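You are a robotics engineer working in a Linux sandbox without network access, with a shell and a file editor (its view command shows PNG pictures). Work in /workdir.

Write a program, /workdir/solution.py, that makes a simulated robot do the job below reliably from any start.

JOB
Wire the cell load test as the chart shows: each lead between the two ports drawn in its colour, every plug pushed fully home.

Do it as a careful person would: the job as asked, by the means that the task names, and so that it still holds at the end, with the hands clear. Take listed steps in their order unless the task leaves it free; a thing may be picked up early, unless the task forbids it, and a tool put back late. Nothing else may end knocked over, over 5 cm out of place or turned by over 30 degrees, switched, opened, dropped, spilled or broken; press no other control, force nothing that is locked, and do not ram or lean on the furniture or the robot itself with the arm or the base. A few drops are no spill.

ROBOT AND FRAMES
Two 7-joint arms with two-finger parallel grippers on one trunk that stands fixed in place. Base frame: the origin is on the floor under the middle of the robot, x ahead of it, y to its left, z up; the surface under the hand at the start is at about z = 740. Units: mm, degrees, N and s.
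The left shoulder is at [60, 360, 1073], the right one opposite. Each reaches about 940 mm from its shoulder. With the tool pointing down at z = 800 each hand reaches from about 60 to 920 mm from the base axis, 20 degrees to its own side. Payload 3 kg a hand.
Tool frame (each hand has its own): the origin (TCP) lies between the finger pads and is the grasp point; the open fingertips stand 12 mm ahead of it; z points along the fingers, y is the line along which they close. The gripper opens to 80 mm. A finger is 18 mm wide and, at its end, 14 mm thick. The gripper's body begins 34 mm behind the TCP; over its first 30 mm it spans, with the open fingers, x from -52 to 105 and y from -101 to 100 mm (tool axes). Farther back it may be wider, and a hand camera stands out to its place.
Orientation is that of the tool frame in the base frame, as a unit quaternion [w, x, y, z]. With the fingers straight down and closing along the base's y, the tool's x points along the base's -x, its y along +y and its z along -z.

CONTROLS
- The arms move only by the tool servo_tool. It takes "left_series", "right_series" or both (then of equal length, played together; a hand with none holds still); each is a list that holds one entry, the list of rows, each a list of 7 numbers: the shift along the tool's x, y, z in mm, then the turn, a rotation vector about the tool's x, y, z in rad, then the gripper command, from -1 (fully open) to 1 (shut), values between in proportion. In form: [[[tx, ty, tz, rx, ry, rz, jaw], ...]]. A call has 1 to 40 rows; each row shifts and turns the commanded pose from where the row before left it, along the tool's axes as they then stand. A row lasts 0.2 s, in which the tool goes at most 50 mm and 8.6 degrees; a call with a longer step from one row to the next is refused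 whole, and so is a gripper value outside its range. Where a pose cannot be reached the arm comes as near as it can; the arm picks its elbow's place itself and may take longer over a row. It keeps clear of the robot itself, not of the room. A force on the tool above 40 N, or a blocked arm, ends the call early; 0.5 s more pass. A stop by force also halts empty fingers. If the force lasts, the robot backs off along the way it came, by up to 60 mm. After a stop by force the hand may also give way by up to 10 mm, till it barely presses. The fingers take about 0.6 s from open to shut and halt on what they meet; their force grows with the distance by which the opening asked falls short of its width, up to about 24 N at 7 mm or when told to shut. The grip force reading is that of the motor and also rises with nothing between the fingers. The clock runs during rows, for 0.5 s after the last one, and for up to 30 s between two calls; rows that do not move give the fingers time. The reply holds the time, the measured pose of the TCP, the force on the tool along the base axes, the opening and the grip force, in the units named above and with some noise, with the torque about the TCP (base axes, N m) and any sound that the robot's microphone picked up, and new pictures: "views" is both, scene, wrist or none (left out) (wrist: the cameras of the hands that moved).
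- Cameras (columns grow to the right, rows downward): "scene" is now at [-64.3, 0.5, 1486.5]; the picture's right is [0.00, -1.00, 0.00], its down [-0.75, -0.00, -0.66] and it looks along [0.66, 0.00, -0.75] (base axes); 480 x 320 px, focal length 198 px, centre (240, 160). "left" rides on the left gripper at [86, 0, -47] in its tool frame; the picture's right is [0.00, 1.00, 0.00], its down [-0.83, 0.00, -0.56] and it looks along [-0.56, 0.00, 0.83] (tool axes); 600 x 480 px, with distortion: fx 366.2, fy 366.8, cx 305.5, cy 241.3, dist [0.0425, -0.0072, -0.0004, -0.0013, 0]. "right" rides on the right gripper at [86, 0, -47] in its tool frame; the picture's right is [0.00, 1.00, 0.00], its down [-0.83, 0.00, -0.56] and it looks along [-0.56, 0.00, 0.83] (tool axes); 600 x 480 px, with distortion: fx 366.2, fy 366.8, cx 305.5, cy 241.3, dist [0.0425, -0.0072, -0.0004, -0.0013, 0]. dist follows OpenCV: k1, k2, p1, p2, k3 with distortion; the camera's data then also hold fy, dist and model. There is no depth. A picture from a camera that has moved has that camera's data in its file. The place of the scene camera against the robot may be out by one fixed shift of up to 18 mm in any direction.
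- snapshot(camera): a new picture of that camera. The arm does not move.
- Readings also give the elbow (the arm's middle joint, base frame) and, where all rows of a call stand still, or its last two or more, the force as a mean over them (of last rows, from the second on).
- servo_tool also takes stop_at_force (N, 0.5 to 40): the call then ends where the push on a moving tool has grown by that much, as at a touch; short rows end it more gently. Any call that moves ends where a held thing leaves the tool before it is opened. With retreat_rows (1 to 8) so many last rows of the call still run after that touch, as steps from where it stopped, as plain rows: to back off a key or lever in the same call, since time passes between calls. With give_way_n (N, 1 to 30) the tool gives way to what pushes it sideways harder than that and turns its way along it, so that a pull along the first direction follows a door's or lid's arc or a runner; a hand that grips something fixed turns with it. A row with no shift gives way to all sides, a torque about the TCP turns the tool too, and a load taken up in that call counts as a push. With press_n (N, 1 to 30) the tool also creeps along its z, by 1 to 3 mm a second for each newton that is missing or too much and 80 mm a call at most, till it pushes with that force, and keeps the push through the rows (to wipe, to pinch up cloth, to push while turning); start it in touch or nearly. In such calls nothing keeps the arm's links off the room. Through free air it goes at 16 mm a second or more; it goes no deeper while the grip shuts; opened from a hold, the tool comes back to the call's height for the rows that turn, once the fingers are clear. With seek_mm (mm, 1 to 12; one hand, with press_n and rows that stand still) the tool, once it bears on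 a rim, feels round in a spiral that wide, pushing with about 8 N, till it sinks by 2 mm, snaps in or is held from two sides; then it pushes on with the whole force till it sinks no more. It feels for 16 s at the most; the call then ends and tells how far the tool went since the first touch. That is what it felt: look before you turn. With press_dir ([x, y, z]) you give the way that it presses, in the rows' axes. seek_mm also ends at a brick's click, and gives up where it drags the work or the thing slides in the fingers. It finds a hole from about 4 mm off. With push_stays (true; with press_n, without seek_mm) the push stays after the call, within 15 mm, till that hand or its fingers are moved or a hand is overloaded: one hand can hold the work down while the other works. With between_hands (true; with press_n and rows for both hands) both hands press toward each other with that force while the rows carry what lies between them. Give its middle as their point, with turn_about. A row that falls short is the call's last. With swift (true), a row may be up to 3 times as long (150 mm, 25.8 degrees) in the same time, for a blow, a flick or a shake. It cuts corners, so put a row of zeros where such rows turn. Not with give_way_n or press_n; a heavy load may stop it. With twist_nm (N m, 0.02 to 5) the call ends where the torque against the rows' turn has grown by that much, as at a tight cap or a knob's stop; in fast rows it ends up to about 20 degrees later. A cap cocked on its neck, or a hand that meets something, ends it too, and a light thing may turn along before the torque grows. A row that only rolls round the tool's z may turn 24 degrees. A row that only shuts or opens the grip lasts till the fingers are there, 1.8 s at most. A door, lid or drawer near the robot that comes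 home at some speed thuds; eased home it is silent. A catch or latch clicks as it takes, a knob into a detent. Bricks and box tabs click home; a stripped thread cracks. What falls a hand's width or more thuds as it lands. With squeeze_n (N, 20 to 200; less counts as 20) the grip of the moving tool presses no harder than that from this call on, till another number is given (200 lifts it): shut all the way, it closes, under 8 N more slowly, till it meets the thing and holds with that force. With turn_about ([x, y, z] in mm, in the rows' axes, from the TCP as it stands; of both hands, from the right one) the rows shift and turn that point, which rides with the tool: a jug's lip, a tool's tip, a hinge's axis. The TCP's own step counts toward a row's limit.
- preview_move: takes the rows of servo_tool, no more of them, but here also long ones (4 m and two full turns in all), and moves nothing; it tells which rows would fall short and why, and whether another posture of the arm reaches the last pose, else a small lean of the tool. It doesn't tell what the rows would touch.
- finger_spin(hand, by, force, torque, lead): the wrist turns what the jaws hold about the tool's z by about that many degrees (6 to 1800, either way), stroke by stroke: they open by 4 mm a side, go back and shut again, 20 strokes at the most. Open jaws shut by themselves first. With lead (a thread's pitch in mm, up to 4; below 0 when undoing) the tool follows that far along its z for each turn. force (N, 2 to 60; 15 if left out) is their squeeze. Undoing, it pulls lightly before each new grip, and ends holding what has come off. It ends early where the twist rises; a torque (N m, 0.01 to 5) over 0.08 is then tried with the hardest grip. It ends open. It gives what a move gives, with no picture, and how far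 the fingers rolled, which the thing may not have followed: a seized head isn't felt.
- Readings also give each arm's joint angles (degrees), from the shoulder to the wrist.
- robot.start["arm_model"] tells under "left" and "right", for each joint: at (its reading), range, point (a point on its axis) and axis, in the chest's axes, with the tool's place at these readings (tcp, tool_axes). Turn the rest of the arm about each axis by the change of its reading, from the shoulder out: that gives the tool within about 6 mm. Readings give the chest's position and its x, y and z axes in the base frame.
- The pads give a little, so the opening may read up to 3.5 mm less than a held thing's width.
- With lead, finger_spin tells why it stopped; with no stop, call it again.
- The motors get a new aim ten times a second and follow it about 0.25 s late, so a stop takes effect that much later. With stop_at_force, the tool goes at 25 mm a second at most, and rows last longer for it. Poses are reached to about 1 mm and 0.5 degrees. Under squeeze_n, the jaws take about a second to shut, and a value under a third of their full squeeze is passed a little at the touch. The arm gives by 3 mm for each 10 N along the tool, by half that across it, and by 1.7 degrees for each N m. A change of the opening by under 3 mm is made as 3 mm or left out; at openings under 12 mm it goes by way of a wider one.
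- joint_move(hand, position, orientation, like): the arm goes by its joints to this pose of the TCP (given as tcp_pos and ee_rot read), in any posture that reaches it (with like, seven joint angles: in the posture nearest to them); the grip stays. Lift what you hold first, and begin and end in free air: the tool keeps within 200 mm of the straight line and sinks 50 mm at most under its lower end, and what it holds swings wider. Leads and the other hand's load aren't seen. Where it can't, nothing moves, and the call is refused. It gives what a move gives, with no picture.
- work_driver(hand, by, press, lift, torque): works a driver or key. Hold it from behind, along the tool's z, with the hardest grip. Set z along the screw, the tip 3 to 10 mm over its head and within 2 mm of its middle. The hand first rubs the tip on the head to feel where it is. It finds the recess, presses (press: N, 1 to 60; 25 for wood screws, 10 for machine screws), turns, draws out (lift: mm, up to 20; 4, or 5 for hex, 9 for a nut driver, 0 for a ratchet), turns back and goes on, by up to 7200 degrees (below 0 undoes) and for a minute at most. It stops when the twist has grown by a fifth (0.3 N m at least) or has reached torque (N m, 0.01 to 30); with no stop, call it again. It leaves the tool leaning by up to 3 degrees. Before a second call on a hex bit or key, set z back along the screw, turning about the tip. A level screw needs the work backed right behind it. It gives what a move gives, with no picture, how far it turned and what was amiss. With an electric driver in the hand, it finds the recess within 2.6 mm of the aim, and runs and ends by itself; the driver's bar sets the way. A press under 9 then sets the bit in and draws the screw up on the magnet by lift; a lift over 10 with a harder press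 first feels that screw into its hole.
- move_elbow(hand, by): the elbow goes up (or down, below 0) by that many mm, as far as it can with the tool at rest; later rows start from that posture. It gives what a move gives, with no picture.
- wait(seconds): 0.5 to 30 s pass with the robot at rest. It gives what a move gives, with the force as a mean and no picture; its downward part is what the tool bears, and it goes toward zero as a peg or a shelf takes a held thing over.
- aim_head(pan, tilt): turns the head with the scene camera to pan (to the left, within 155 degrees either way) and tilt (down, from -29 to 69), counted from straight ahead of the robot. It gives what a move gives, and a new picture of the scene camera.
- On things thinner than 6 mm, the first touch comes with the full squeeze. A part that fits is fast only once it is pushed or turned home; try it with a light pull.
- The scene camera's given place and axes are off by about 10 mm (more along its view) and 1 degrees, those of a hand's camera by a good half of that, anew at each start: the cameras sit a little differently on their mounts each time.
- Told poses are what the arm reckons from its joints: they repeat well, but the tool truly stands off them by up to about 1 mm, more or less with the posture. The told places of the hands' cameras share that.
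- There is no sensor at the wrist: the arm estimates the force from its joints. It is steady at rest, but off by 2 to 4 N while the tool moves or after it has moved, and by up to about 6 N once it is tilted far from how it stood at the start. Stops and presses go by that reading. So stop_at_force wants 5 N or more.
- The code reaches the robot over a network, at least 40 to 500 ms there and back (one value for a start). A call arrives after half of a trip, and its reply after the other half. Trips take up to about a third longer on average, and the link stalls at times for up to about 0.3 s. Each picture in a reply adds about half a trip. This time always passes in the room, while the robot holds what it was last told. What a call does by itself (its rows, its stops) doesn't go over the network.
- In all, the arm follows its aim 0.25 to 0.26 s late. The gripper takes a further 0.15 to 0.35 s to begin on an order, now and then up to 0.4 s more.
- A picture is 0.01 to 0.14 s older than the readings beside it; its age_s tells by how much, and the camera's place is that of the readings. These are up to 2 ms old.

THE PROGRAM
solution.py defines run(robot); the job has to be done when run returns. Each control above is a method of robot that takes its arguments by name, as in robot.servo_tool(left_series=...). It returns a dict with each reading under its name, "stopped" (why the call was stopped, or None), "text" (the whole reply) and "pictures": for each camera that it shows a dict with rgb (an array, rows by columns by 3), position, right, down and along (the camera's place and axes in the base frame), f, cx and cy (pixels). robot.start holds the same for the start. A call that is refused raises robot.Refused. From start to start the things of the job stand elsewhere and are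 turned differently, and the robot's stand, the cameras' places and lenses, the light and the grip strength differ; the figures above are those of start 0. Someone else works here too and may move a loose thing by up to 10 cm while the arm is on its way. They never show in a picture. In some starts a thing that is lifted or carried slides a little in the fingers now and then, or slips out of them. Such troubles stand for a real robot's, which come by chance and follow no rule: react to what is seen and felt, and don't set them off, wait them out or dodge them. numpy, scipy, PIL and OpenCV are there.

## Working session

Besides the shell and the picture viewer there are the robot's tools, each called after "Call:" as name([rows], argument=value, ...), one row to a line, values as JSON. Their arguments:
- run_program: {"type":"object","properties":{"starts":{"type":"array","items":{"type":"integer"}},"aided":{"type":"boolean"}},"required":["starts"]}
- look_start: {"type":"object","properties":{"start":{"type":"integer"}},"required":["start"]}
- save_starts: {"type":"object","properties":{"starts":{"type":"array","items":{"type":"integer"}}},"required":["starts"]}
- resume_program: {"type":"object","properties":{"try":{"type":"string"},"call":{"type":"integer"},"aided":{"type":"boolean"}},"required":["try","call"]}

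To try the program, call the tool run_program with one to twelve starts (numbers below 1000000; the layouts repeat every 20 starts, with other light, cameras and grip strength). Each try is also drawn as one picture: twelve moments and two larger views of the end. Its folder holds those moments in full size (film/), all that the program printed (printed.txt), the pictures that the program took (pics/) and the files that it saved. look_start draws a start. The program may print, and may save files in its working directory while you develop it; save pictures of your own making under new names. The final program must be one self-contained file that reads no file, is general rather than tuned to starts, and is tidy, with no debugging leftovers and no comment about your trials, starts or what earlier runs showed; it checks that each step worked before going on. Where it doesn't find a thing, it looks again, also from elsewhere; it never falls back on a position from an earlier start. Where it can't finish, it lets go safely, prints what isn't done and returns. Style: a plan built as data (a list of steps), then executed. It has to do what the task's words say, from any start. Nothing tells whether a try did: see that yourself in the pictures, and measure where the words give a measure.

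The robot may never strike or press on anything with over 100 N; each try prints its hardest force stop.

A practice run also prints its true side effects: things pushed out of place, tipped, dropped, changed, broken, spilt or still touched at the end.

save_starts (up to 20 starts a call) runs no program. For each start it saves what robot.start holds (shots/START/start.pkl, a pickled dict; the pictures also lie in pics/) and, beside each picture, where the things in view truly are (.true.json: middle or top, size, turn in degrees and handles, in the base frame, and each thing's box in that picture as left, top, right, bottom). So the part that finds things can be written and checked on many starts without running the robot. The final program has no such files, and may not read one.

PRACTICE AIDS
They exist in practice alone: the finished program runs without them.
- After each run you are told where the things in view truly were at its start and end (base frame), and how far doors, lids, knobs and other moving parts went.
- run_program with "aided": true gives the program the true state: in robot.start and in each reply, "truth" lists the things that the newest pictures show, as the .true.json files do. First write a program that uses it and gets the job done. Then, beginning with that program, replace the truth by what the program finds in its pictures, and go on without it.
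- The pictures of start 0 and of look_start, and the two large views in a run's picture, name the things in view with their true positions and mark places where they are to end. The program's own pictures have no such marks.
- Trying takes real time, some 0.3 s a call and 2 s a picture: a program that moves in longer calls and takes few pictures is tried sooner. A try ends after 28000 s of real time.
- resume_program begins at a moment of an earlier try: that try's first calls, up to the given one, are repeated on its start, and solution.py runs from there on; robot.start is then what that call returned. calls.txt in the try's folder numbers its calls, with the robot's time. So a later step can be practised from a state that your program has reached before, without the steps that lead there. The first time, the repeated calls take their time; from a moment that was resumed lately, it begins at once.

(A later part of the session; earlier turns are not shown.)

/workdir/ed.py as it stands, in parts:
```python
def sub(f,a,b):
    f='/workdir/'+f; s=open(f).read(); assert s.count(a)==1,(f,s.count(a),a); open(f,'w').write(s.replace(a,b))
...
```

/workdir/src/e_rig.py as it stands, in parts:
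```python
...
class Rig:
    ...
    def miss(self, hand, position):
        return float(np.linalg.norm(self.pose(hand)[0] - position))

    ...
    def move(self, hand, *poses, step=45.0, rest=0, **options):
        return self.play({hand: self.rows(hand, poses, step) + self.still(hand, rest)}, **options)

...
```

```bash
cd /workdir && cat src/f_job.py
```

```text
# ---------------------------------------------------------------- doing the job

MOST_MOVES = 60
BODY_WIDTH, CORD_WIDTH = (10.0, 12.8), (0.8, 7.5)      # what the opening reads when they are held
APPROACH = 27.0
DROOPS = (0.0, 12.0)        # a plug lies flat, or on its pin when the cord lifts its tail
HIGHEST_CARRY = 220.0
CLEAR_Z = TABLE_Z + 170.0

# Views of the socket row for a camera's calibration: offset to the hand's side, distance, yaw, tilt.
CALIBRATION_VIEWS = ((170, 230, 0, 30), (120, 190, -35, 12), (60, 170, 0, 0), (120, 190, 35, 12),
                     (40, 220, 0, 30), (170, 160, 0, 5), (100, 190, -20, 30), (100, 190, 20, 0))
# Views of the mat: the point looked at (out, to the hand's side), distance, tilt.
SURVEY_VIEWS = ((140, 135, 360, -20), (210, 190, 330, -30), (90, 140, 280, -8))


def nearest_hand(point):
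    return min(HANDS, key=lambda hand: stretch(hand, point, FINGERS_DOWN))


class Job:
    """The steps that a plan is made of."""

    def __init__(self, robot):
        self.rig = Rig(robot)
        self.bench = None
        self.rows = {}              # the socket row as each hand meets it
        self.wiring = None          # the chart's colour for each socket
        self.plugged = set()        # sockets that are taken to hold their plug, until a survey shows otherwise
        self.home = set()           # those of them whose plug is fully in
        self.tried = Counter()
        self.setbacks = []          # where grasps have failed
        self.planner = None

    def do(self, step):
        self.tried[step.action, step.colour] += 1
        getattr(self, step.action)(*step.arguments)

    # -- getting ready

    def locate_bench(self):
        """Finds the socket row roughly, for each hand by its own camera as far as that sees it."""
        rig, best = self.rig, {hand: (None, 0.0) for hand in HANDS}
        for x, y in ((500.0, -35.0), (560.0, -120.0), (540.0, 60.0), (450.0, -35.0)):
            rig.move_both({hand: (np.array([x, y + 165.0 * SIDE[hand], 1060.0]), attitude()) for hand in HANDS})
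            best = {hand: max(best[hand], find_bench(rig.look(hand)), key=lambda found: found[1]) for hand in HANDS}
            self.bench, score = max(best.values(), key=lambda found: found[1])
            if score > 6.5:
                break
        if score < 4.5:
            raise Trouble("the instruments were not found")
        for hand, (row, score) in best.items():
            self.rows[hand] = row if score > 4.5 and length(row.middle - self.bench.middle) < 35.0 else self.bench

    def park(self, hand):
        place = np.array([420.0, 430.0 * SIDE[hand], 1050.0])
        if self.rig.miss(hand, place) > 10.0:
            self.rig.move(hand, (place, attitude()))

    def calibrate(self, hand):
        """Measures the camera's mount, and the socket row as this hand will meet it."""
        self.park(OTHER[hand])
        pictures = []
        for shift in (0.0, 45.0):
            for left, distance, yaw, tilt in CALIBRATION_VIEWS:
                target = self.bench.place(0.0, SIDE[hand] * (left + shift), SOCKET_Z)
                self.rig.move(hand, camera_pose(target, distance, self.bench.yaw + yaw, tilt), rest=1)
                pictures.append(self.rig.look(hand).picture)
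            for guess in (self.rows[hand], self.bench):
                mount, row, misfit = fit_mount(pictures, guess)
                if misfit < 0.7:
                    self.rig.mount[hand], self.rows[hand], self.bench = mount, row, row
                    self.park(hand)
                    return
        raise Trouble(f"the {hand} camera could not be calibrated")

    def study_chart(self):
        """Reads the chart until two views agree."""
        readings = []
        for hand, distance, left in product(HANDS, (400.0, 360.0), (0.0, 30.0)):
            self.park(OTHER[hand])
            target = self.bench.place(-190.0, SIDE[hand] * left, 900.0)
            self.rig.move(hand, camera_pose(target, distance, self.bench.yaw, 35.0), rest=1)
            reading = read_chart(self.rig.look(hand))
            if reading is not None and reading in readings:
                self.wiring = reading
                self.park(hand)
                return
            readings.append(reading)
        raise Trouble("the chart could not be read")

    # -- looking at the leads

    def survey(self):
        """Looks at the mat with both hands, and again from elsewhere while a plug is missing."""
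        scenes = []
        for out, left, distance, tilt in SURVEY_VIEWS:
            for hand in sorted(HANDS, key=lambda hand: self.rig.pose(hand)[0][2]):
                target = self.bench.place(out, SIDE[hand] * left, TABLE_Z)
                self.rig.set_opening(hand, 80.0)
                self.rig.move(hand, camera_pose(target, distance, self.bench.yaw, tilt), rest=1)
            scenes += [Scene(self.rig.look(hand), self.bench) for hand in HANDS]
            table = Table(scenes, self.bench, self.wiring, self.plugged, self.setbacks)
            if not table.missing():
                break
        self.plugged = set(table.seated)
        self.home &= self.plugged
        self.planner = Planner(table, self.tried)
        return table

    def inspect(self):
        """Looks closely at the plugs in their sockets, each time from another side; notes those that stand out."""
        yaw = self.bench.yaw + (0.0, 10.0, -10.0)[self.tried["inspect"] % 3]
        self.tried["inspect"] += 1
        for hand, pair in product(HANDS, range(0, len(SOCKET_NAMES), 2)):
            sockets = {pair, pair + 1} & self.plugged
            middle = self.rows[hand].sockets[pair:pair + 2].mean(0) - 20.0 * self.bench.inward
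            if sockets and hand == nearest_hand(middle):
                self.park(OTHER[hand])
                self.rig.move(hand, camera_pose(middle, 160.0, yaw, 0.0), rest=1)
                view = self.rig.look(hand)
                self.home -= {socket for socket in sockets if gap_at_socket(view, self.rows[hand], socket)
                              > (1.5 if self.tried["push", socket] else 0.7)}

    # -- handling a plug

    def reach_down(self, hand, position, axes):
        """Lowers the open fingers onto a place, feeling for anything in the way."""
        rig, above = self.rig, (position + 30.0 * UP, axes)
        rig.move(hand, above, step=25.0, rest=1)
        if rig.miss(hand, above[0]) > 3.0 or rig.turn_miss(hand, axes) > 3.0:
            raise Trouble("the hand does not get there")
        if not rig.move(hand, (position, axes), step=5.0, rest=1, stop_at_force=8.0) or rig.miss(hand, position) > 2.0:
            raise Trouble("something is in the way of the fingers")

    def let_go(self, hand):
        """Opens the fingers a little and lifts them clear; a cord that has caught them is given slack."""
        rig, width = self.rig, 21.0
        for attempt in range(8):
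            rig.grip(hand, width)
            here, axes = rig.pose(hand)
            if rig.move(hand, (at_height(here, max(here[2], CLEAR_Z)), axes), step=15.0, stop_at_force=11.0):
                return
            here = rig.pose(hand)[0]
            if attempt and here[2] > SOCKET_Z + 35.0:
                wound_round = rig.opening(hand) < width - 3.0
                width = 7.0 if wound_round else width + 9.0
                slack = here + 20.0 * unit(rig.force(hand) - 0.5 * UP)
                rig.move(hand, (slack, axes), step=10.0, stop_at_force=11.0)

    def holding(self, hand, widths=BODY_WIDTH):
        return widths[0] < self.rig.opening(hand) < widths[1]

    def forget_setbacks(self, plug):
        self.setbacks = [failed for failed in self.setbacks if failed.colour != plug.colour]

    def start_afresh(self, plug):
        del self.tried["miss", plug.colour], self.tried["shift", plug.colour]
        self.forget_setbacks(plug)

    def pick_up(self, plug, first, suits):
        """Takes a plug after a last close look, by the best grasp that suits; gives that grasp."""
        rig, hand = self.rig, first.hand
        self.park(OTHER[hand])
        rig.set_opening(hand, first.opening)
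        rig.move(hand, (at_height(first.jaws.centre, HOVER_Z), first.axes), rest=1)
        scene = Scene(rig.look(hand), self.bench)
        found = scene.locate(plug)
        if found is None:
            self.setbacks.append(plug)
            raise Trouble(f"the {plug.colour} plug is not where it was seen")
        grasps = find_grasps(scene, self.bench, found, self.planner.table.others(plug), self.setbacks)
        usable = (grasp for grasp in grasps if grasp.hand == hand and grasp.clutter.sum() < 1.3 and suits(grasp))
        grasp = next(usable, first)
        self.setbacks.append(grasp.jaws)
        if grasp is first and length(found.centre - plug.centre) > 4.0:
            raise Trouble(f"no room for the fingers at the {plug.colour} plug")
        rig.set_opening(hand, grasp.opening)
        self.reach_down(hand, grasp.jaws.centre, grasp.axes)
        rig.grip(hand, 0.0)
        if not self.holding(hand):
            raise Trouble(f"the fingers did not close on the {plug.colour} plug alone")
        back = hooked_length(scene, found)
        if back:
            rig.move(hand, (grasp.jaws.point(-back) + 3.0 * UP, grasp.axes), step=10.0, stop_at_force=9.0)
        return grasp

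    def take_seated(self, socket, hand=None):
        """Takes hold of a plug in its socket, with this hand if it reaches; gives the grasp."""
        if hand is None or stretch(hand, self.bench.sockets[socket], attitude(self.bench.yaw, 6.0)) > LONGEST_STRETCH:
            hand = nearest_hand(self.bench.sockets[socket])
        home = seated_plug(self.rows[hand], socket, self.wiring[socket])
        along = (-7.0, -12.0, -3.0)[self.tried["take", socket] % 3]
        self.tried["take", socket] += 1
        jaws = replace(home, centre=home.point(along) + (GRASP_Z - LYING_Z) * UP)
        grasp = Grasp(hand, jaws, along, 6.0, 0.0, 21.0, np.zeros(len(COLOURS)), 0.0)
        self.park(OTHER[hand])
        self.rig.set_opening(hand, grasp.opening)
        self.rig.move(hand, (at_height(jaws.centre, HOVER_Z + 20.0), grasp.axes))
        self.reach_down(hand, jaws.centre, grasp.axes)
        if self.rig.grip(hand, 0.0) < BODY_WIDTH[0]:
            self.plugged.discard(socket)
        if not self.holding(hand):
            raise Trouble(f"no hold on the plug in {SOCKET_NAMES[socket]}")
        return grasp

    def pull_out(self, socket, hand=None):
        """Unplugs a plug and keeps hold of it; gives the grasp."""
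        grasp = self.take_seated(socket, hand)
        self.home.discard(socket)
        free = grasp.jaws.point(-APPROACH), self.rig.pose(grasp.hand)[1]
        if not self.rig.move(grasp.hand, free, step=5.0, stop_at_force=25.0) or not self.holding(grasp.hand):
            raise Trouble(f"the plug in {SOCKET_NAMES[socket]} does not come out")
        self.plugged.discard(socket)
        return grasp

    def carry(self, grasp, goal, partner):
        """Takes the held plug to above a goal, so high that its cord clears the others; False if held back."""
        rig, hand = self.rig, grasp.hand
        here, there, yaw = rig.pose(hand)[0], grasp.place(goal), rig.yaw(hand)
        path = [(at_height(here, max(here[2], HOVER_Z - 15.0)), yaw)]
        highest = np.clip(0.9 * length(there - here), 80.0, HIGHEST_CARRY)
        for part in (0.08, 0.3, 0.5, 0.7, 0.88):
            place = here + part * (there - here)
            span = length((place - partner.centre)[:2]) if partner else 0.0
            height = np.clip(np.sqrt(max(SLACK_REACH ** 2 - span ** 2, 0.0)), 80.0, highest)
            path.append((at_height(place, TABLE_Z + height), yaw + part * (goal.yaw - yaw)))
        path += [(at_height(there, HOVER_Z - 5.0), goal.yaw), (there + 12.0 * UP, goal.yaw)]
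        poses = [(place, attitude(yaw, grasp.tilt)) for place, yaw in path]
        done = rig.move(hand, *poses, step=30.0, stop_at_force=9.0)
        if not self.holding(hand):
            raise Trouble(f"the {grasp.jaws.colour} plug slipped out")
        return done and rig.miss(hand, path[-1][0]) < 4.0

    def lay_down(self, grasp, spot, roll=0.0):
        place, axes = grasp.place(spot), attitude(spot.yaw, grasp.tilt, roll)
        path = [(place + lift * UP, axes) for lift in (14.0, 0.5)]
        self.rig.move(grasp.hand, *path, step=5.0, rest=1, stop_at_force=8.0)
        self.let_go(grasp.hand)

    def haul(self, grasp, goal, partner):
        """Carries the held plug to a goal, or else back to where it lay."""
        if not self.carry(grasp, goal, partner):
            start = replace(grasp.jaws, centre=at_height(grasp.jaws.point(-grasp.along), LYING_Z))
            self.carry(grasp, start, partner)
            self.lay_down(grasp, start, grasp.roll)
            self.setbacks.append(grasp.jaws)
            raise Trouble(f"the {start.colour} lead was held back")

    def put_away(self, grasp, spot, partner):
        """Lays the held plug on a spot, with its cord straight behind it."""
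        self.haul(grasp, replace(spot, centre=spot.point(-RUN_UP) + 4.0 * UP), partner)
        self.lay_down(grasp, spot)

    def press(self, hand, force, rows, **options):
        """Pushes the held plug toward the panel; True if it was heard to snap home."""
        self.rig.press(hand, self.bench.inward, force, rows, **options)
        return "snap" in self.rig.heard

    def insert(self, grasp, socket, droop):
        """Pushes the held plug into a socket, allowing for a pin that droops; False if it missed and came back."""
        rig, hand = self.rig, grasp.hand
        home = seated_plug(self.rows[hand], socket)
        axes, pivot = attitude(home.yaw, grasp.tilt + droop), home.point(BODY_HALF - 3.0)
        place = pivot + axes @ attitude(home.yaw, grasp.tilt).T @ (grasp.place(home) - pivot)
        before = place - APPROACH * self.bench.inward
        rig.move(hand, (before, axes), step=6.0, rest=1, stop_at_force=9.0)
        rig.heard = ""
        rig.move(hand, (place, axes), step=4.0, stop_at_force=12.0)
        snapped = "snap" in rig.heard or self.press(hand, 24.0, 4, seek_mm=5.0)
        if snapped:
            self.press(hand, 22.0, 4)
        elif (place - rig.pose(hand)[0]) @ self.bench.inward < 9.0:
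            snapped = self.press(hand, 30.0, 10)
        if snapped:
            return True
        rig.grip(hand, 0.0)
        return not (rig.move(hand, (before, axes), step=6.0, stop_at_force=20.0) and self.holding(hand))

    # -- the moves

    def draw(self, plug):
        """Slides a plug along the mat by its cord, out from under loops and into the open."""
        rig, draw = self.rig, self.planner.draws[plug]
        hand, hold, end = draw.hand, draw.hold, draw.end
        axes = attitude(hold.yaw)
        self.setbacks.append(hold)
        self.park(OTHER[hand])
        rig.set_opening(hand, CORD_OPENING)
        rig.move(hand, (at_height(hold.centre, HOVER_Z), axes), rest=1)
        hold = Scene(rig.look(hand), self.bench).locate_cord(hold)
        if hold is None:
            raise Trouble(f"the {plug.colour} cord is not where it was seen")
        self.reach_down(hand, hold.centre, axes)
        rig.grip(hand, 0.0)
        if not self.holding(hand, CORD_WIDTH):
            raise Trouble(f"the fingers did not close on the {plug.colour} cord")
        path = [(hold.centre + part * (end - hold.centre) + lift * UP, axes)
                for part, lift in ((0.1, 8.0), (0.3, 20.0), (1.0, 20.0))]
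        if not rig.move(hand, *path, step=20.0, stop_at_force=9.0):
            rig.move(hand, ((rig.pose(hand)[0] + path[0][0]) / 2, axes), step=20.0, stop_at_force=15.0)
            raise Trouble(f"the {plug.colour} lead was held back")
        self.forget_setbacks(plug)
        self.let_go(hand)

    def shift(self, plug, socket):
        """Lays a plug elsewhere on the mat."""
        grasps = self.planner.grasps[plug]
        if not grasps:
            self.setbacks.append(plug)
            raise Trouble(f"the {plug.colour} plug is out of reach")
        first = next((grasp for grasp in grasps if grasp.clutter.sum() < 1.0), grasps[0])
        spot = self.planner.choose_spot(plug, socket, first)
        grasp = self.pick_up(plug, first, lambda grasp: grasp.reaches(self.bench, spot))
        self.put_away(grasp, spot, self.planner.table.partner(plug))
        self.forget_setbacks(plug)

    def plug_in(self, plug, socket):
        """Takes a plug to its socket and pushes it in; one that misses is laid down again."""
        partner = self.planner.table.partner(plug)
        first = next(grasp for grasp in self.planner.direct[plug, socket] if grasp.clutter.sum() < 1.0)
        grasp = self.pick_up(plug, first, lambda grasp: grasp.can_insert(self.bench, socket))
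        home = seated_plug(self.rows[grasp.hand], socket)
        self.haul(grasp, replace(home, centre=home.point(-APPROACH)), partner)
        self.plugged.add(socket)
        if not any(self.insert(grasp, socket, droop) for droop in DROOPS):
            self.tried["miss", plug.colour] += 1
            self.put_away(grasp, self.planner.choose_spot(plug, socket, grasp), partner)
            self.plugged.discard(socket)
            raise Trouble(f"the {plug.colour} plug did not snap into {SOCKET_NAMES[socket]}")
        del self.tried["push", socket]
        self.start_afresh(plug)
        self.let_go(grasp.hand)
        if "snap" in self.rig.heard and "pop" not in self.rig.heard:
            self.home.add(socket)

    def push_home(self, socket):
        """Takes a plug that may stand out of its socket afresh and pushes it in."""
        self.tried["push", socket] += 1
        hand = self.take_seated(socket).hand
        self.press(hand, 30.0, 10)
        self.let_go(hand)
        self.home.add(socket)

    def unlink(self, socket):
        """Frees a lead that is caught up: unplugs this end, and draws the lead through by the other if that is in."""
        seated, ends = self.planner.table.seated, self.planner.table.sockets(self.wiring[socket])
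        other = next((seated[end] for end in ends if end != socket and end in seated), None)
        if other is not None:
            grasp, home = self.pull_out(socket), seated_plug(self.bench, socket)
            self.lay_down(grasp, replace(home, centre=at_height(home.point(-60.0), LYING_Z)))
        self.tow(other or seated[socket])

    def tow(self, plug):
        """Draws a lead out into the open by one plug, when its other one is hidden, hemmed in or under a loop."""
        rig, planner = self.rig, self.planner
        socket = next((socket for socket, seated in planner.table.seated.items() if seated is plug), None)
        hand = planner.towing_hands[plug]
        if socket is None:
            first = min(planner.grasps[plug], key=lambda grasp: (grasp.clutter.sum() >= 1.0, grasp.hand != hand))
            grasp = self.pick_up(plug, first, lambda grasp: True)
        else:
            grasp = self.pull_out(socket, hand)
        foot, spot = planner.choose_tow(plug, grasp)
        here, yaw, away = rig.pose(grasp.hand)[0], rig.yaw(grasp.hand), self.bench.yaw - 140.0 * SIDE[grasp.hand]
        # The pin keeps pointing away from the pull, so that the cord is not kinked behind the plug.
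        path = [(at_height(here + part * (foot - here), TABLE_Z + height), attitude(yaw + part * (away - yaw), tilt))
                for part, height, tilt in ((0.0, 80.0, grasp.tilt), (0.5, 110.0, grasp.tilt), (1.0, 140.0, 15.0),
                                           (1.0, TOW_HEIGHT, 45.0))]
        rig.move(grasp.hand, *path, step=30.0, stop_at_force=12.0)
        self.start_afresh(plug)
        above = grasp.place(spot) + 50.0 * UP, attitude(spot.yaw, grasp.tilt)
        if not rig.move(grasp.hand, above, step=30.0, stop_at_force=9.0):
            spot = replace(spot, centre=at_height(rig.pose(grasp.hand)[0], LYING_Z), yaw=rig.yaw(grasp.hand))
        self.lay_down(grasp, spot)

    # -- the whole

    def next_steps(self):
        """The plan for what is left to do, from a fresh look."""
        self.survey()
        moves = self.planner.plan()
        if not moves:
            self.inspect()
        for socket in self.plugged - self.home:
            if self.tried["push", socket] < 2:
                moves.insert(0, Step("push_home", (socket,), self.wiring[socket]))
            elif self.tried["unlink", self.wiring[socket]] < 3:
                moves.insert(0, Step("unlink", (socket,), self.wiring[socket]))
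        return moves

    def wire(self):
        """Does the first step of the plan and plans anew, since every move shifts other leads a little."""
        for _ in range(MOST_MOVES):
            steps = self.next_steps()
            if not steps:
                return
            try:
                self.do(steps[0])
            except Trouble as trouble:
                print(f"Trying again: {trouble}.")
                self.hands_up()
        raise Trouble("too many moves were needed")

    def hands_up(self):
        """Sets down whatever is held and lifts the hands clear."""
        for hand in HANDS:
            (here, axes), shut = self.rig.pose(hand), self.rig.jaw[hand] == 1.0
            if shut and self.rig.opening(hand) > CORD_WIDTH[0] and here[2] > HOVER_Z - 30.0:
                self.rig.move(hand, (at_height(here, GRASP_Z + 5.0), axes), step=10.0, stop_at_force=8.0)
            if shut or here[2] < HOVER_Z - 10.0:
                self.let_go(hand)

    def withdraw(self):
        self.hands_up()
        for hand in sorted(HANDS, key=lambda hand: self.rig.pose(hand)[0][2]):
            self.park(hand)


PLAN = [Step("locate_bench"), Step("calibrate", ("right",)), Step("calibrate", ("left",)),
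        Step("study_chart"), Step("wire")]


def run(robot):
    job = Job(robot)
    try:
        for step in PLAN:
            job.do(step)
    except (Trouble, robot.Refused) as trouble:
        print(f"Stopped: {trouble}.")
    job.withdraw()
    undone = [name for socket, name in enumerate(SOCKET_NAMES) if socket not in job.home]
    print(f"Not done: {', '.join(undone)}." if undone else "All ten plugs are home as the chart shows.")
```

```bash
cd /workdir && cat src/e_rig.py && cat src/a_base.py | head -120
```

```text
# ---------------------------------------------------------------- moving the robot

class Rig:
    """The robot, driven by poses in the base frame."""

    def __init__(self, robot):
        self.robot = robot
        self.reply = robot.start
        self.jaw = {hand: -1.0 for hand in HANDS}
        self.mount = {hand: np.zeros(6) for hand in HANDS}
        self.heard = ""
        self.strain = {}        # how far a press has left a hand's commanded pose ahead of the hand

    def call(self, control, **arguments):
        self.reply = getattr(self.robot, control)(**arguments)
        self.heard += str(self.reply.get("heard") or "")
        return self.reply

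    def pose(self, hand):
        w, x, y, z = self.reply[f"{hand}_ee_rot"]
        return np.array(self.reply[f"{hand}_tcp_pos"], float), Rotation.from_quat([x, y, z, w]).as_matrix()

    def opening(self, hand):
        return self.reply[f"{hand}_grip_width"]

    def force(self, hand):
        return np.array(self.reply[f"{hand}_contact_force"], float)

    def miss(self, hand, position):
        return float(np.linalg.norm(self.pose(hand)[0] - position))

    def turn_miss(self, hand, axes):
        return float(np.degrees(Rotation.from_matrix(self.pose(hand)[1].T @ axes).magnitude()))

    def yaw(self, hand):
        return float(bearing(-self.pose(hand)[1][:, 0]))

    def set_opening(self, hand, width):
        """The opening that the next rows ask for; 0 is a full squeeze."""
        self.jaw[hand] = float(np.clip(1.0 - width / 40.0, -1.0, 1.0))

    def still(self, hand, count):
        return [[0.0] * 6 + [self.jaw[hand]]] * count

    def rows(self, hand, poses, step):
        position, axes = self.pose(hand)
        position += self.strain.pop(hand, 0.0)
        rows = []
        for goal, goal_axes in poses:
            turn = Rotation.from_matrix(axes.T @ goal_axes).as_rotvec()
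            count = int(np.ceil(max(1.0, np.linalg.norm(goal - position) / step,
                                    np.degrees(np.linalg.norm(turn)) / min(8.0, 2.0 + step / 4))))
            for _ in range(count):
                shift = axes.T @ (goal - position) / count
                rows.append([*map(float, shift), *map(float, turn / count), self.jaw[hand]])
                axes = axes @ Rotation.from_rotvec(turn / count).as_matrix()
            position = goal
        return rows

    def play(self, series, **options):
        """Plays rows for one or both hands; False if the robot stopped on the way."""
        count = max(len(rows) for rows in series.values())
        padded = {hand: rows + self.still(hand, count - len(rows)) for hand, rows in series.items()}
        for first in range(0, count, 40):
            part = {f"{hand}_series": [rows[first:first + 40]] for hand, rows in padded.items()}
            if self.call("servo_tool", **part, **options)["stopped"]:
                return False
        return True

    def move(self, hand, *poses, step=45.0, rest=0, **options):
        return self.play({hand: self.rows(hand, poses, step) + self.still(hand, rest)}, **options)

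    def move_both(self, poses):
        self.play({hand: self.rows(hand, [pose], 45.0) + self.still(hand, 1) for hand, pose in poses.items()})

    def press(self, hand, direction, force, rows, **options):
        along = self.pose(hand)[1].T @ direction
        self.play({hand: self.still(hand, rows)}, press_n=force, press_dir=along.tolist(), **options)
        self.strain[hand] = -GIVE * (self.force(hand) @ direction) * direction

    def grip(self, hand, width):
        """Sets the opening and then takes any strain off the arm; gives the opening that is reached."""
        self.set_opening(hand, width)
        self.play({hand: self.still(hand, 4) + self.rows(hand, [self.pose(hand)], 45.0)})
        return self.opening(hand)

    def look(self, hand):
        reply = self.robot.snapshot(camera=hand)
        view = View(reply["pictures"][hand], self.mount[hand])
        position, axes = self.pose(hand)
        half = self.opening(hand) / 2
        for side in (-1.0, 1.0):
            corners = [(x, side * (half + y), z) for z, thick in ((14.0, 17.0), (-34.0, 32.0))
                       for x in (-13.0, 13.0) for y in (-1.5, thick)]
            view.hide(position + np.array(corners) @ axes.T)
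        return view


def camera_pose(target, distance, yaw, tilt):
    """The tool pose that puts a point in the middle of the hand's picture at this distance."""
    axes = attitude(yaw, tilt)
    camera = np.array([86.0, 0.0, -47.0])
    along = np.array([-0.56, 0.0, 0.83])
    return target - axes @ (camera + distance * along), axes
"""Wire the cell load test: every lead between the two sockets that the chart draws in its colour.

Units are mm, degrees and N; places are in the robot's base frame unless said otherwise.
"""
from collections import Counter
from dataclasses import dataclass, replace
from functools import cache
from itertools import combinations, permutations, product

import cv2
import numpy as np
from scipy.optimize import least_squares
from scipy.spatial.transform import Rotation

HANDS = ("left", "right")
COLOURS = ("red", "yellow", "green", "blue", "black")
SIDE = {"left": 1.0, "right": -1.0}
OTHER = {"left": "right", "right": "left"}
UP = np.array([0.0, 0.0, 1.0])

# The bench: sockets counted from the left, red and black by turns.
TABLE_Z = 740.0
SOCKET_Z = TABLE_Z + 26.0
SOCKET_OFFSETS = np.array([0, 40, 116, 156, 196, 236, 312, 352, 428, 468]) - 234.0
SOCKET_NAMES = ("VOLTS +", "VOLTS -", "CELL S+", "CELL S-", "CELL OUT+", "CELL OUT-",
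                "AMPS +", "AMPS -", "LOAD +", "LOAD -")
SOCKET_RADIUS = 7.8
# What stands behind the panels: from how far back, how high, its middle (to the left) and half its width.
INSTRUMENT_TOPS = ((-1.5, 52.0, 0.0, 275.0), (38.0, 58.0, 0.0, 275.0), (53.0, 80.0, 0.0, 275.0),
                   (16.0, 59.5, 214.0, 45.0), (16.0, 59.5, -98.0, 45.0))
MAT_LEFT, MAT_RIGHT, MAT_FRONT = 293.0, -308.0, 340.0

# A plug, along its axis from the middle of its body; the pin points forward.
BODY_HALF = 16.0
PIN_END = 33.0
SLEEVE_END = -27.0
SEATED_OUT = 15.5
BODY_RADIUS = 6.0
CORD_LENGTH = 350.0
LYING_Z = TABLE_Z + BODY_RADIUS

# The robot.
SHOULDER = {"left": np.array([60.0, 360.0, 1073.0]), "right": np.array([60.0, -360.0, 1073.0])}
YAW_RANGE = {"left": (-172.0, 95.0), "right": (-110.0, 172.0)}
LONGEST_STRETCH = 700.0
GIVE = 0.25             # mm that the arm yields for each newton
FINGERS_DOWN = np.diag([-1.0, 1.0, -1.0])


class Trouble(Exception):
    """A step could not be done."""


# ---------------------------------------------------------------- geometry

def heading(yaw):
    yaw = np.radians(yaw)
    return np.stack([np.cos(yaw), np.sin(yaw), np.zeros_like(yaw)], -1)


def bearing(vector):
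    return np.degrees(np.arctan2(vector[..., 1], vector[..., 0]))


def length(vector):
    return np.linalg.norm(vector, axis=-1)


def wrap(angle):
    return (angle + 180.0) % 360.0 - 180.0


def ramp(value, start, end):
    """0 at start and before, 1 at end and beyond."""
    return np.clip((value - start) / (end - start), 0.0, 1.0)


def unit(vector):
    return vector / np.linalg.norm(vector, axis=-1, keepdims=True)


def at_height(points, z):
    return np.asarray(points, float) * [1.0, 1.0, 0.0] + z * UP


def attitude(yaw=0.0, tilt=0.0, roll=0.0):
    """Tool axes with the fingers down and the camera facing yaw; tilt swings the fingers forward."""
    return Rotation.from_euler("ZYX", [yaw, -tilt, roll], degrees=True).as_matrix() @ FINGERS_DOWN


def stretch(hand, position, axes):
    """Distance from shoulder to wrist with the tool at this pose; the straight arm spans 719."""
    flange = np.asarray(position) - 207.0 * axes[:, 2] - SHOULDER[hand]
    along = flange @ axes[:, 2]
    across = length(flange - along[..., None] * axes[:, 2])
    return np.hypot(along, across - 88.0)


def look_up(image, pixels):
    """The image's values at an array of (column, row) places."""
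    flat = np.asarray(pixels, np.float32).reshape(-1, 2)
    grid = np.resize(flat, (len(flat) // 256 + 1, 256, 2))
    values = cv2.remap(image, grid, None, cv2.INTER_LINEAR, borderMode=cv2.BORDER_REPLICATE)
    return values.reshape((-1,) + image.shape[2:])[:len(flat)].reshape(np.shape(pixels)[:-1] + image.shape[2:])


class View:
    """A picture with its camera, corrected by the measured error of the camera's mount."""

    def __init__(self, picture, mount=np.zeros(6)):
        self.picture = picture
        self.rgb = np.ascontiguousarray(picture["rgb"])
        u, _, vt = np.linalg.svd(np.array([picture[k] for k in ("right", "down", "along")]).T)
        told = u @ vt
        self.position = np.array(picture["position"], float) + told @ mount[:3]
        self.axes = told @ Rotation.from_rotvec(mount[3:], degrees=True).as_matrix()
        self.matrix = np.array([[picture["f"], 0.0, picture["cx"]],
                                [0.0, picture.get("fy", picture["f"]), picture["cy"]],
                                [0.0, 0.0, 1.0]])
        self.distortion = np.array(picture.get("dist", np.zeros(5)), float)
```

```bash
cd /workdir && cp -r src src_v7 && python3 - <<'E'
from ed import sub
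sub('src/f_job.py','''        if not rig.move(hand, (position, axes), step=5.0, rest=1, stop_at_force=8.0) or rig.miss(hand, position) > 2.0:
''','''        rig.move(hand, (position, axes), step=5.0, rest=1, stop_at_force=8.0)
        if rig.miss(hand, position) > 2.0:
''')
E
diff -r src src_v7; sh mk.sh; cat ed.py; cat dev_tail.py
```

```text
diff -r src/f_job.py src_v7/f_job.py
135,136c135
<         rig.move(hand, (position, axes), step=5.0, rest=1, stop_at_force=8.0)
<         if rig.miss(hand, position) > 2.0:
---
>         if not rig.move(hand, (position, axes), step=5.0, rest=1, stop_at_force=8.0) or rig.miss(hand, position) > 2.0:
def sub(f,a,b):
    f='/workdir/'+f; s=open(f).read(); assert s.count(a)==1,(f,s.count(a),a); open(f,'w').write(s.replace(a,b))
def cut(f,a,b,new):
    f='/workdir/'+f; s=open(f).read(); i=s.index(a); j=s.index(b,i) if b else len(s); open(f,'w').write(s[:i]+new+s[j:])

# ======== development harness
import pickle, os, time, traceback, builtins
np.set_printoptions(precision=1,suppress=True,linewidth=200)
TRACE=[]
def note(*a): TRACE.append(' '.join(str(x) for x in a))
class Spy:
    """records every reply"""
    def __init__(s,robot): s._r=robot; s.log=[]; s.start=robot.start; s.Refused=robot.Refused; s.tag=''; s.truth=robot.start.get('truth'); s.n=0
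    def __getattr__(s,n):
        f=getattr(s._r,n)
        def g(**k):
            r=f(**k); s.n+=1; e={a:b for a,b in r.items() if a!='text'}; e['tag']=s.tag; e['ctl']=n; e['n']=s.n
            if 'pictures' in e: e['pictures']={h:{**p,'rgb':cv2.imencode('.png',p['rgb'])[1]} for h,p in e['pictures'].items()}
            s.log.append(e)
            if r.get('truth'): s.truth=r['truth']
            if r.get('stopped') or r.get('heard'): note('     #',s.n,s.tag,(r.get('stopped') or '').split('): ')[-1][:40],'|',r.get('heard'))
            return r
        return g
    def save(s):
        pickle.dump(s.log,open('log.pkl','wb')); open('trace.txt','w').write('\n'.join(TRACE)+'\n')
SPY=[None]
def true_plugs():
    return [(t['name'].split()[0],np.array(t['centre'])-8.5*heading(t['yaw']+90),wrap(t['yaw']+90),t.get('tilt')) for t in (SPY[0].truth or []) if 'test plug' in t['name']]
def P(job,p): return f'{p.colour}({job.bench.out(p.centre):.0f},{job.bench.left(p.centre):.0f},{p.yaw:.0f})'
def wrapm(cls,name,before=None,after=None):
    f=getattr(cls,name)
    def g(self,*a,**k):
        old=SPY[0].tag; SPY[0].tag=name
        if before: before(self,*a,**k)
        try: r=f(self,*a,**k)
        except Trouble as t:
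            if name=='do':
                note('   TROUBLE',t)
                if sum('TROUBLE' in x for x in TRACE)>25: raise RuntimeError('too many troubles')
            raise
        finally: SPY[0].tag=old
        if after: after(self,r,*a,**k)
        return r
    setattr(cls,name,g)
def b_do(job,step):
    note(f'[{SPY[0].n} t={job.rig.reply["time_s"]:.0f}]',step.action,*[P(job,a) if isinstance(a,Plug) else a for a in step.arguments[:2]])
def a_survey(job,tb):
    px=lambda p:(float(job.bench.left(p)),float(job.bench.out(p)))
    SPY[0].log.append(dict(tag='table',n=SPY[0].n,mount=dict(job.rig.mount),bench=(job.bench.middle,job.bench.yaw),rows={h:(b.middle,b.yaw) for h,b in job.rows.items()},plugged=set(job.plugged),plugs=[(p.colour,p.centre,p.yaw,p.score) for p in tb.plugs()],setbacks=[(p.colour,p.centre,p.yaw) for p in job.setbacks]))
    if tb.missing(): note('   MISSING',tb.missing())
def a_next(job,steps): note('   plan',' '.join(f'{x.action[:2]}-{x.arguments[0].colour[:3] if isinstance(x.arguments[0],Plug) else x.arguments[0]}{x.arguments[1] if len(x.arguments)>1 else ""}' for x in steps))
def inhand(job,hand,colour,label):
    if not SPY[0].start.get('truth'): return
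    old=SPY[0].tag; SPY[0].tag='inhand'; job.rig.look(hand); SPY[0].tag=old
    pos,ax=job.rig.pose(hand); T=[t for t in true_plugs() if t[0]==colour]
    if T:
        t=min(T,key=lambda t:length(t[1]-pos)); y=job.rig.yaw(hand); d=t[1]-pos
        note('   ',label,'a,s,z',np.array([d@heading(y),d@heading(y+90),d[2]]),'yaw',round(wrap(t[2]-y),1),'tilt',t[3],'w',job.rig.opening(hand))
def a_pick(job,g,plug,first,suits):
    note('    grasp',g.hand[0],'along',g.along,'tilt',g.tilt,f'roll{g.roll:.0f}' if g.roll else '','clutter',round(float(g.clutter.sum()),1),'FIRST' if g is first else '',f'w{job.rig.opening(g.hand)}',f'back{job.rig.miss(g.hand,g.jaws.centre):.0f}' if job.rig.miss(g.hand,g.jaws.centre)>5 else '')
def a_carry(job,r,grasp,goal,partner):
    note('    carried',P(job,goal),r); inhand(job,grasp.hand,grasp.jaws.colour,'held')
def a_press(job,r,hand,force,rows,**k): note('    press',force,r,'out',round(float(job.rows[hand].out(job.rig.pose(hand)[0])),1))
def a_stands(sc,r,plug): note('    stands_out',plug.colour,r,[round(float((plug.centre-t[1])@heading(plug.yaw)),1) for t in true_plugs() if length(t[1]-plug.centre)<15])
def a_cal(job,r,hand): note('    mount',job.rig.mount[hand],job.rows[hand])
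wrapm(Job,'do',b_do); wrapm(Job,'survey',None,a_survey); wrapm(Job,'next_steps',None,a_next); wrapm(Job,'pick_up',None,a_pick); wrapm(Job,'carry',None,a_carry)
wrapm(Job,'press',None,a_press); wrapm(Job,'calibrate',None,a_cal)
for n_ in ('inspect','reach_down','let_go','lay_down','pick_up','plug_in'): wrapm(Job,n_)
_gap=gap_at_socket
def gap_at_socket(view,bench,socket):
    g=_gap(view,bench,socket); note('    stands_out',socket,round(float(g),1)); return g
def print(*a):
    if not str(a[0]).startswith("Trying"): builtins.print(*a)
real_run=run
def run(robot):
    SPY[0]=Spy(robot); t0=time.time()
    try: real_run(SPY[0])
    except Exception: note(traceback.format_exc()); print('CRASH',traceback.format_exc()[-150:])
    note('real',round(time.time()-t0)); SPY[0].save()
```

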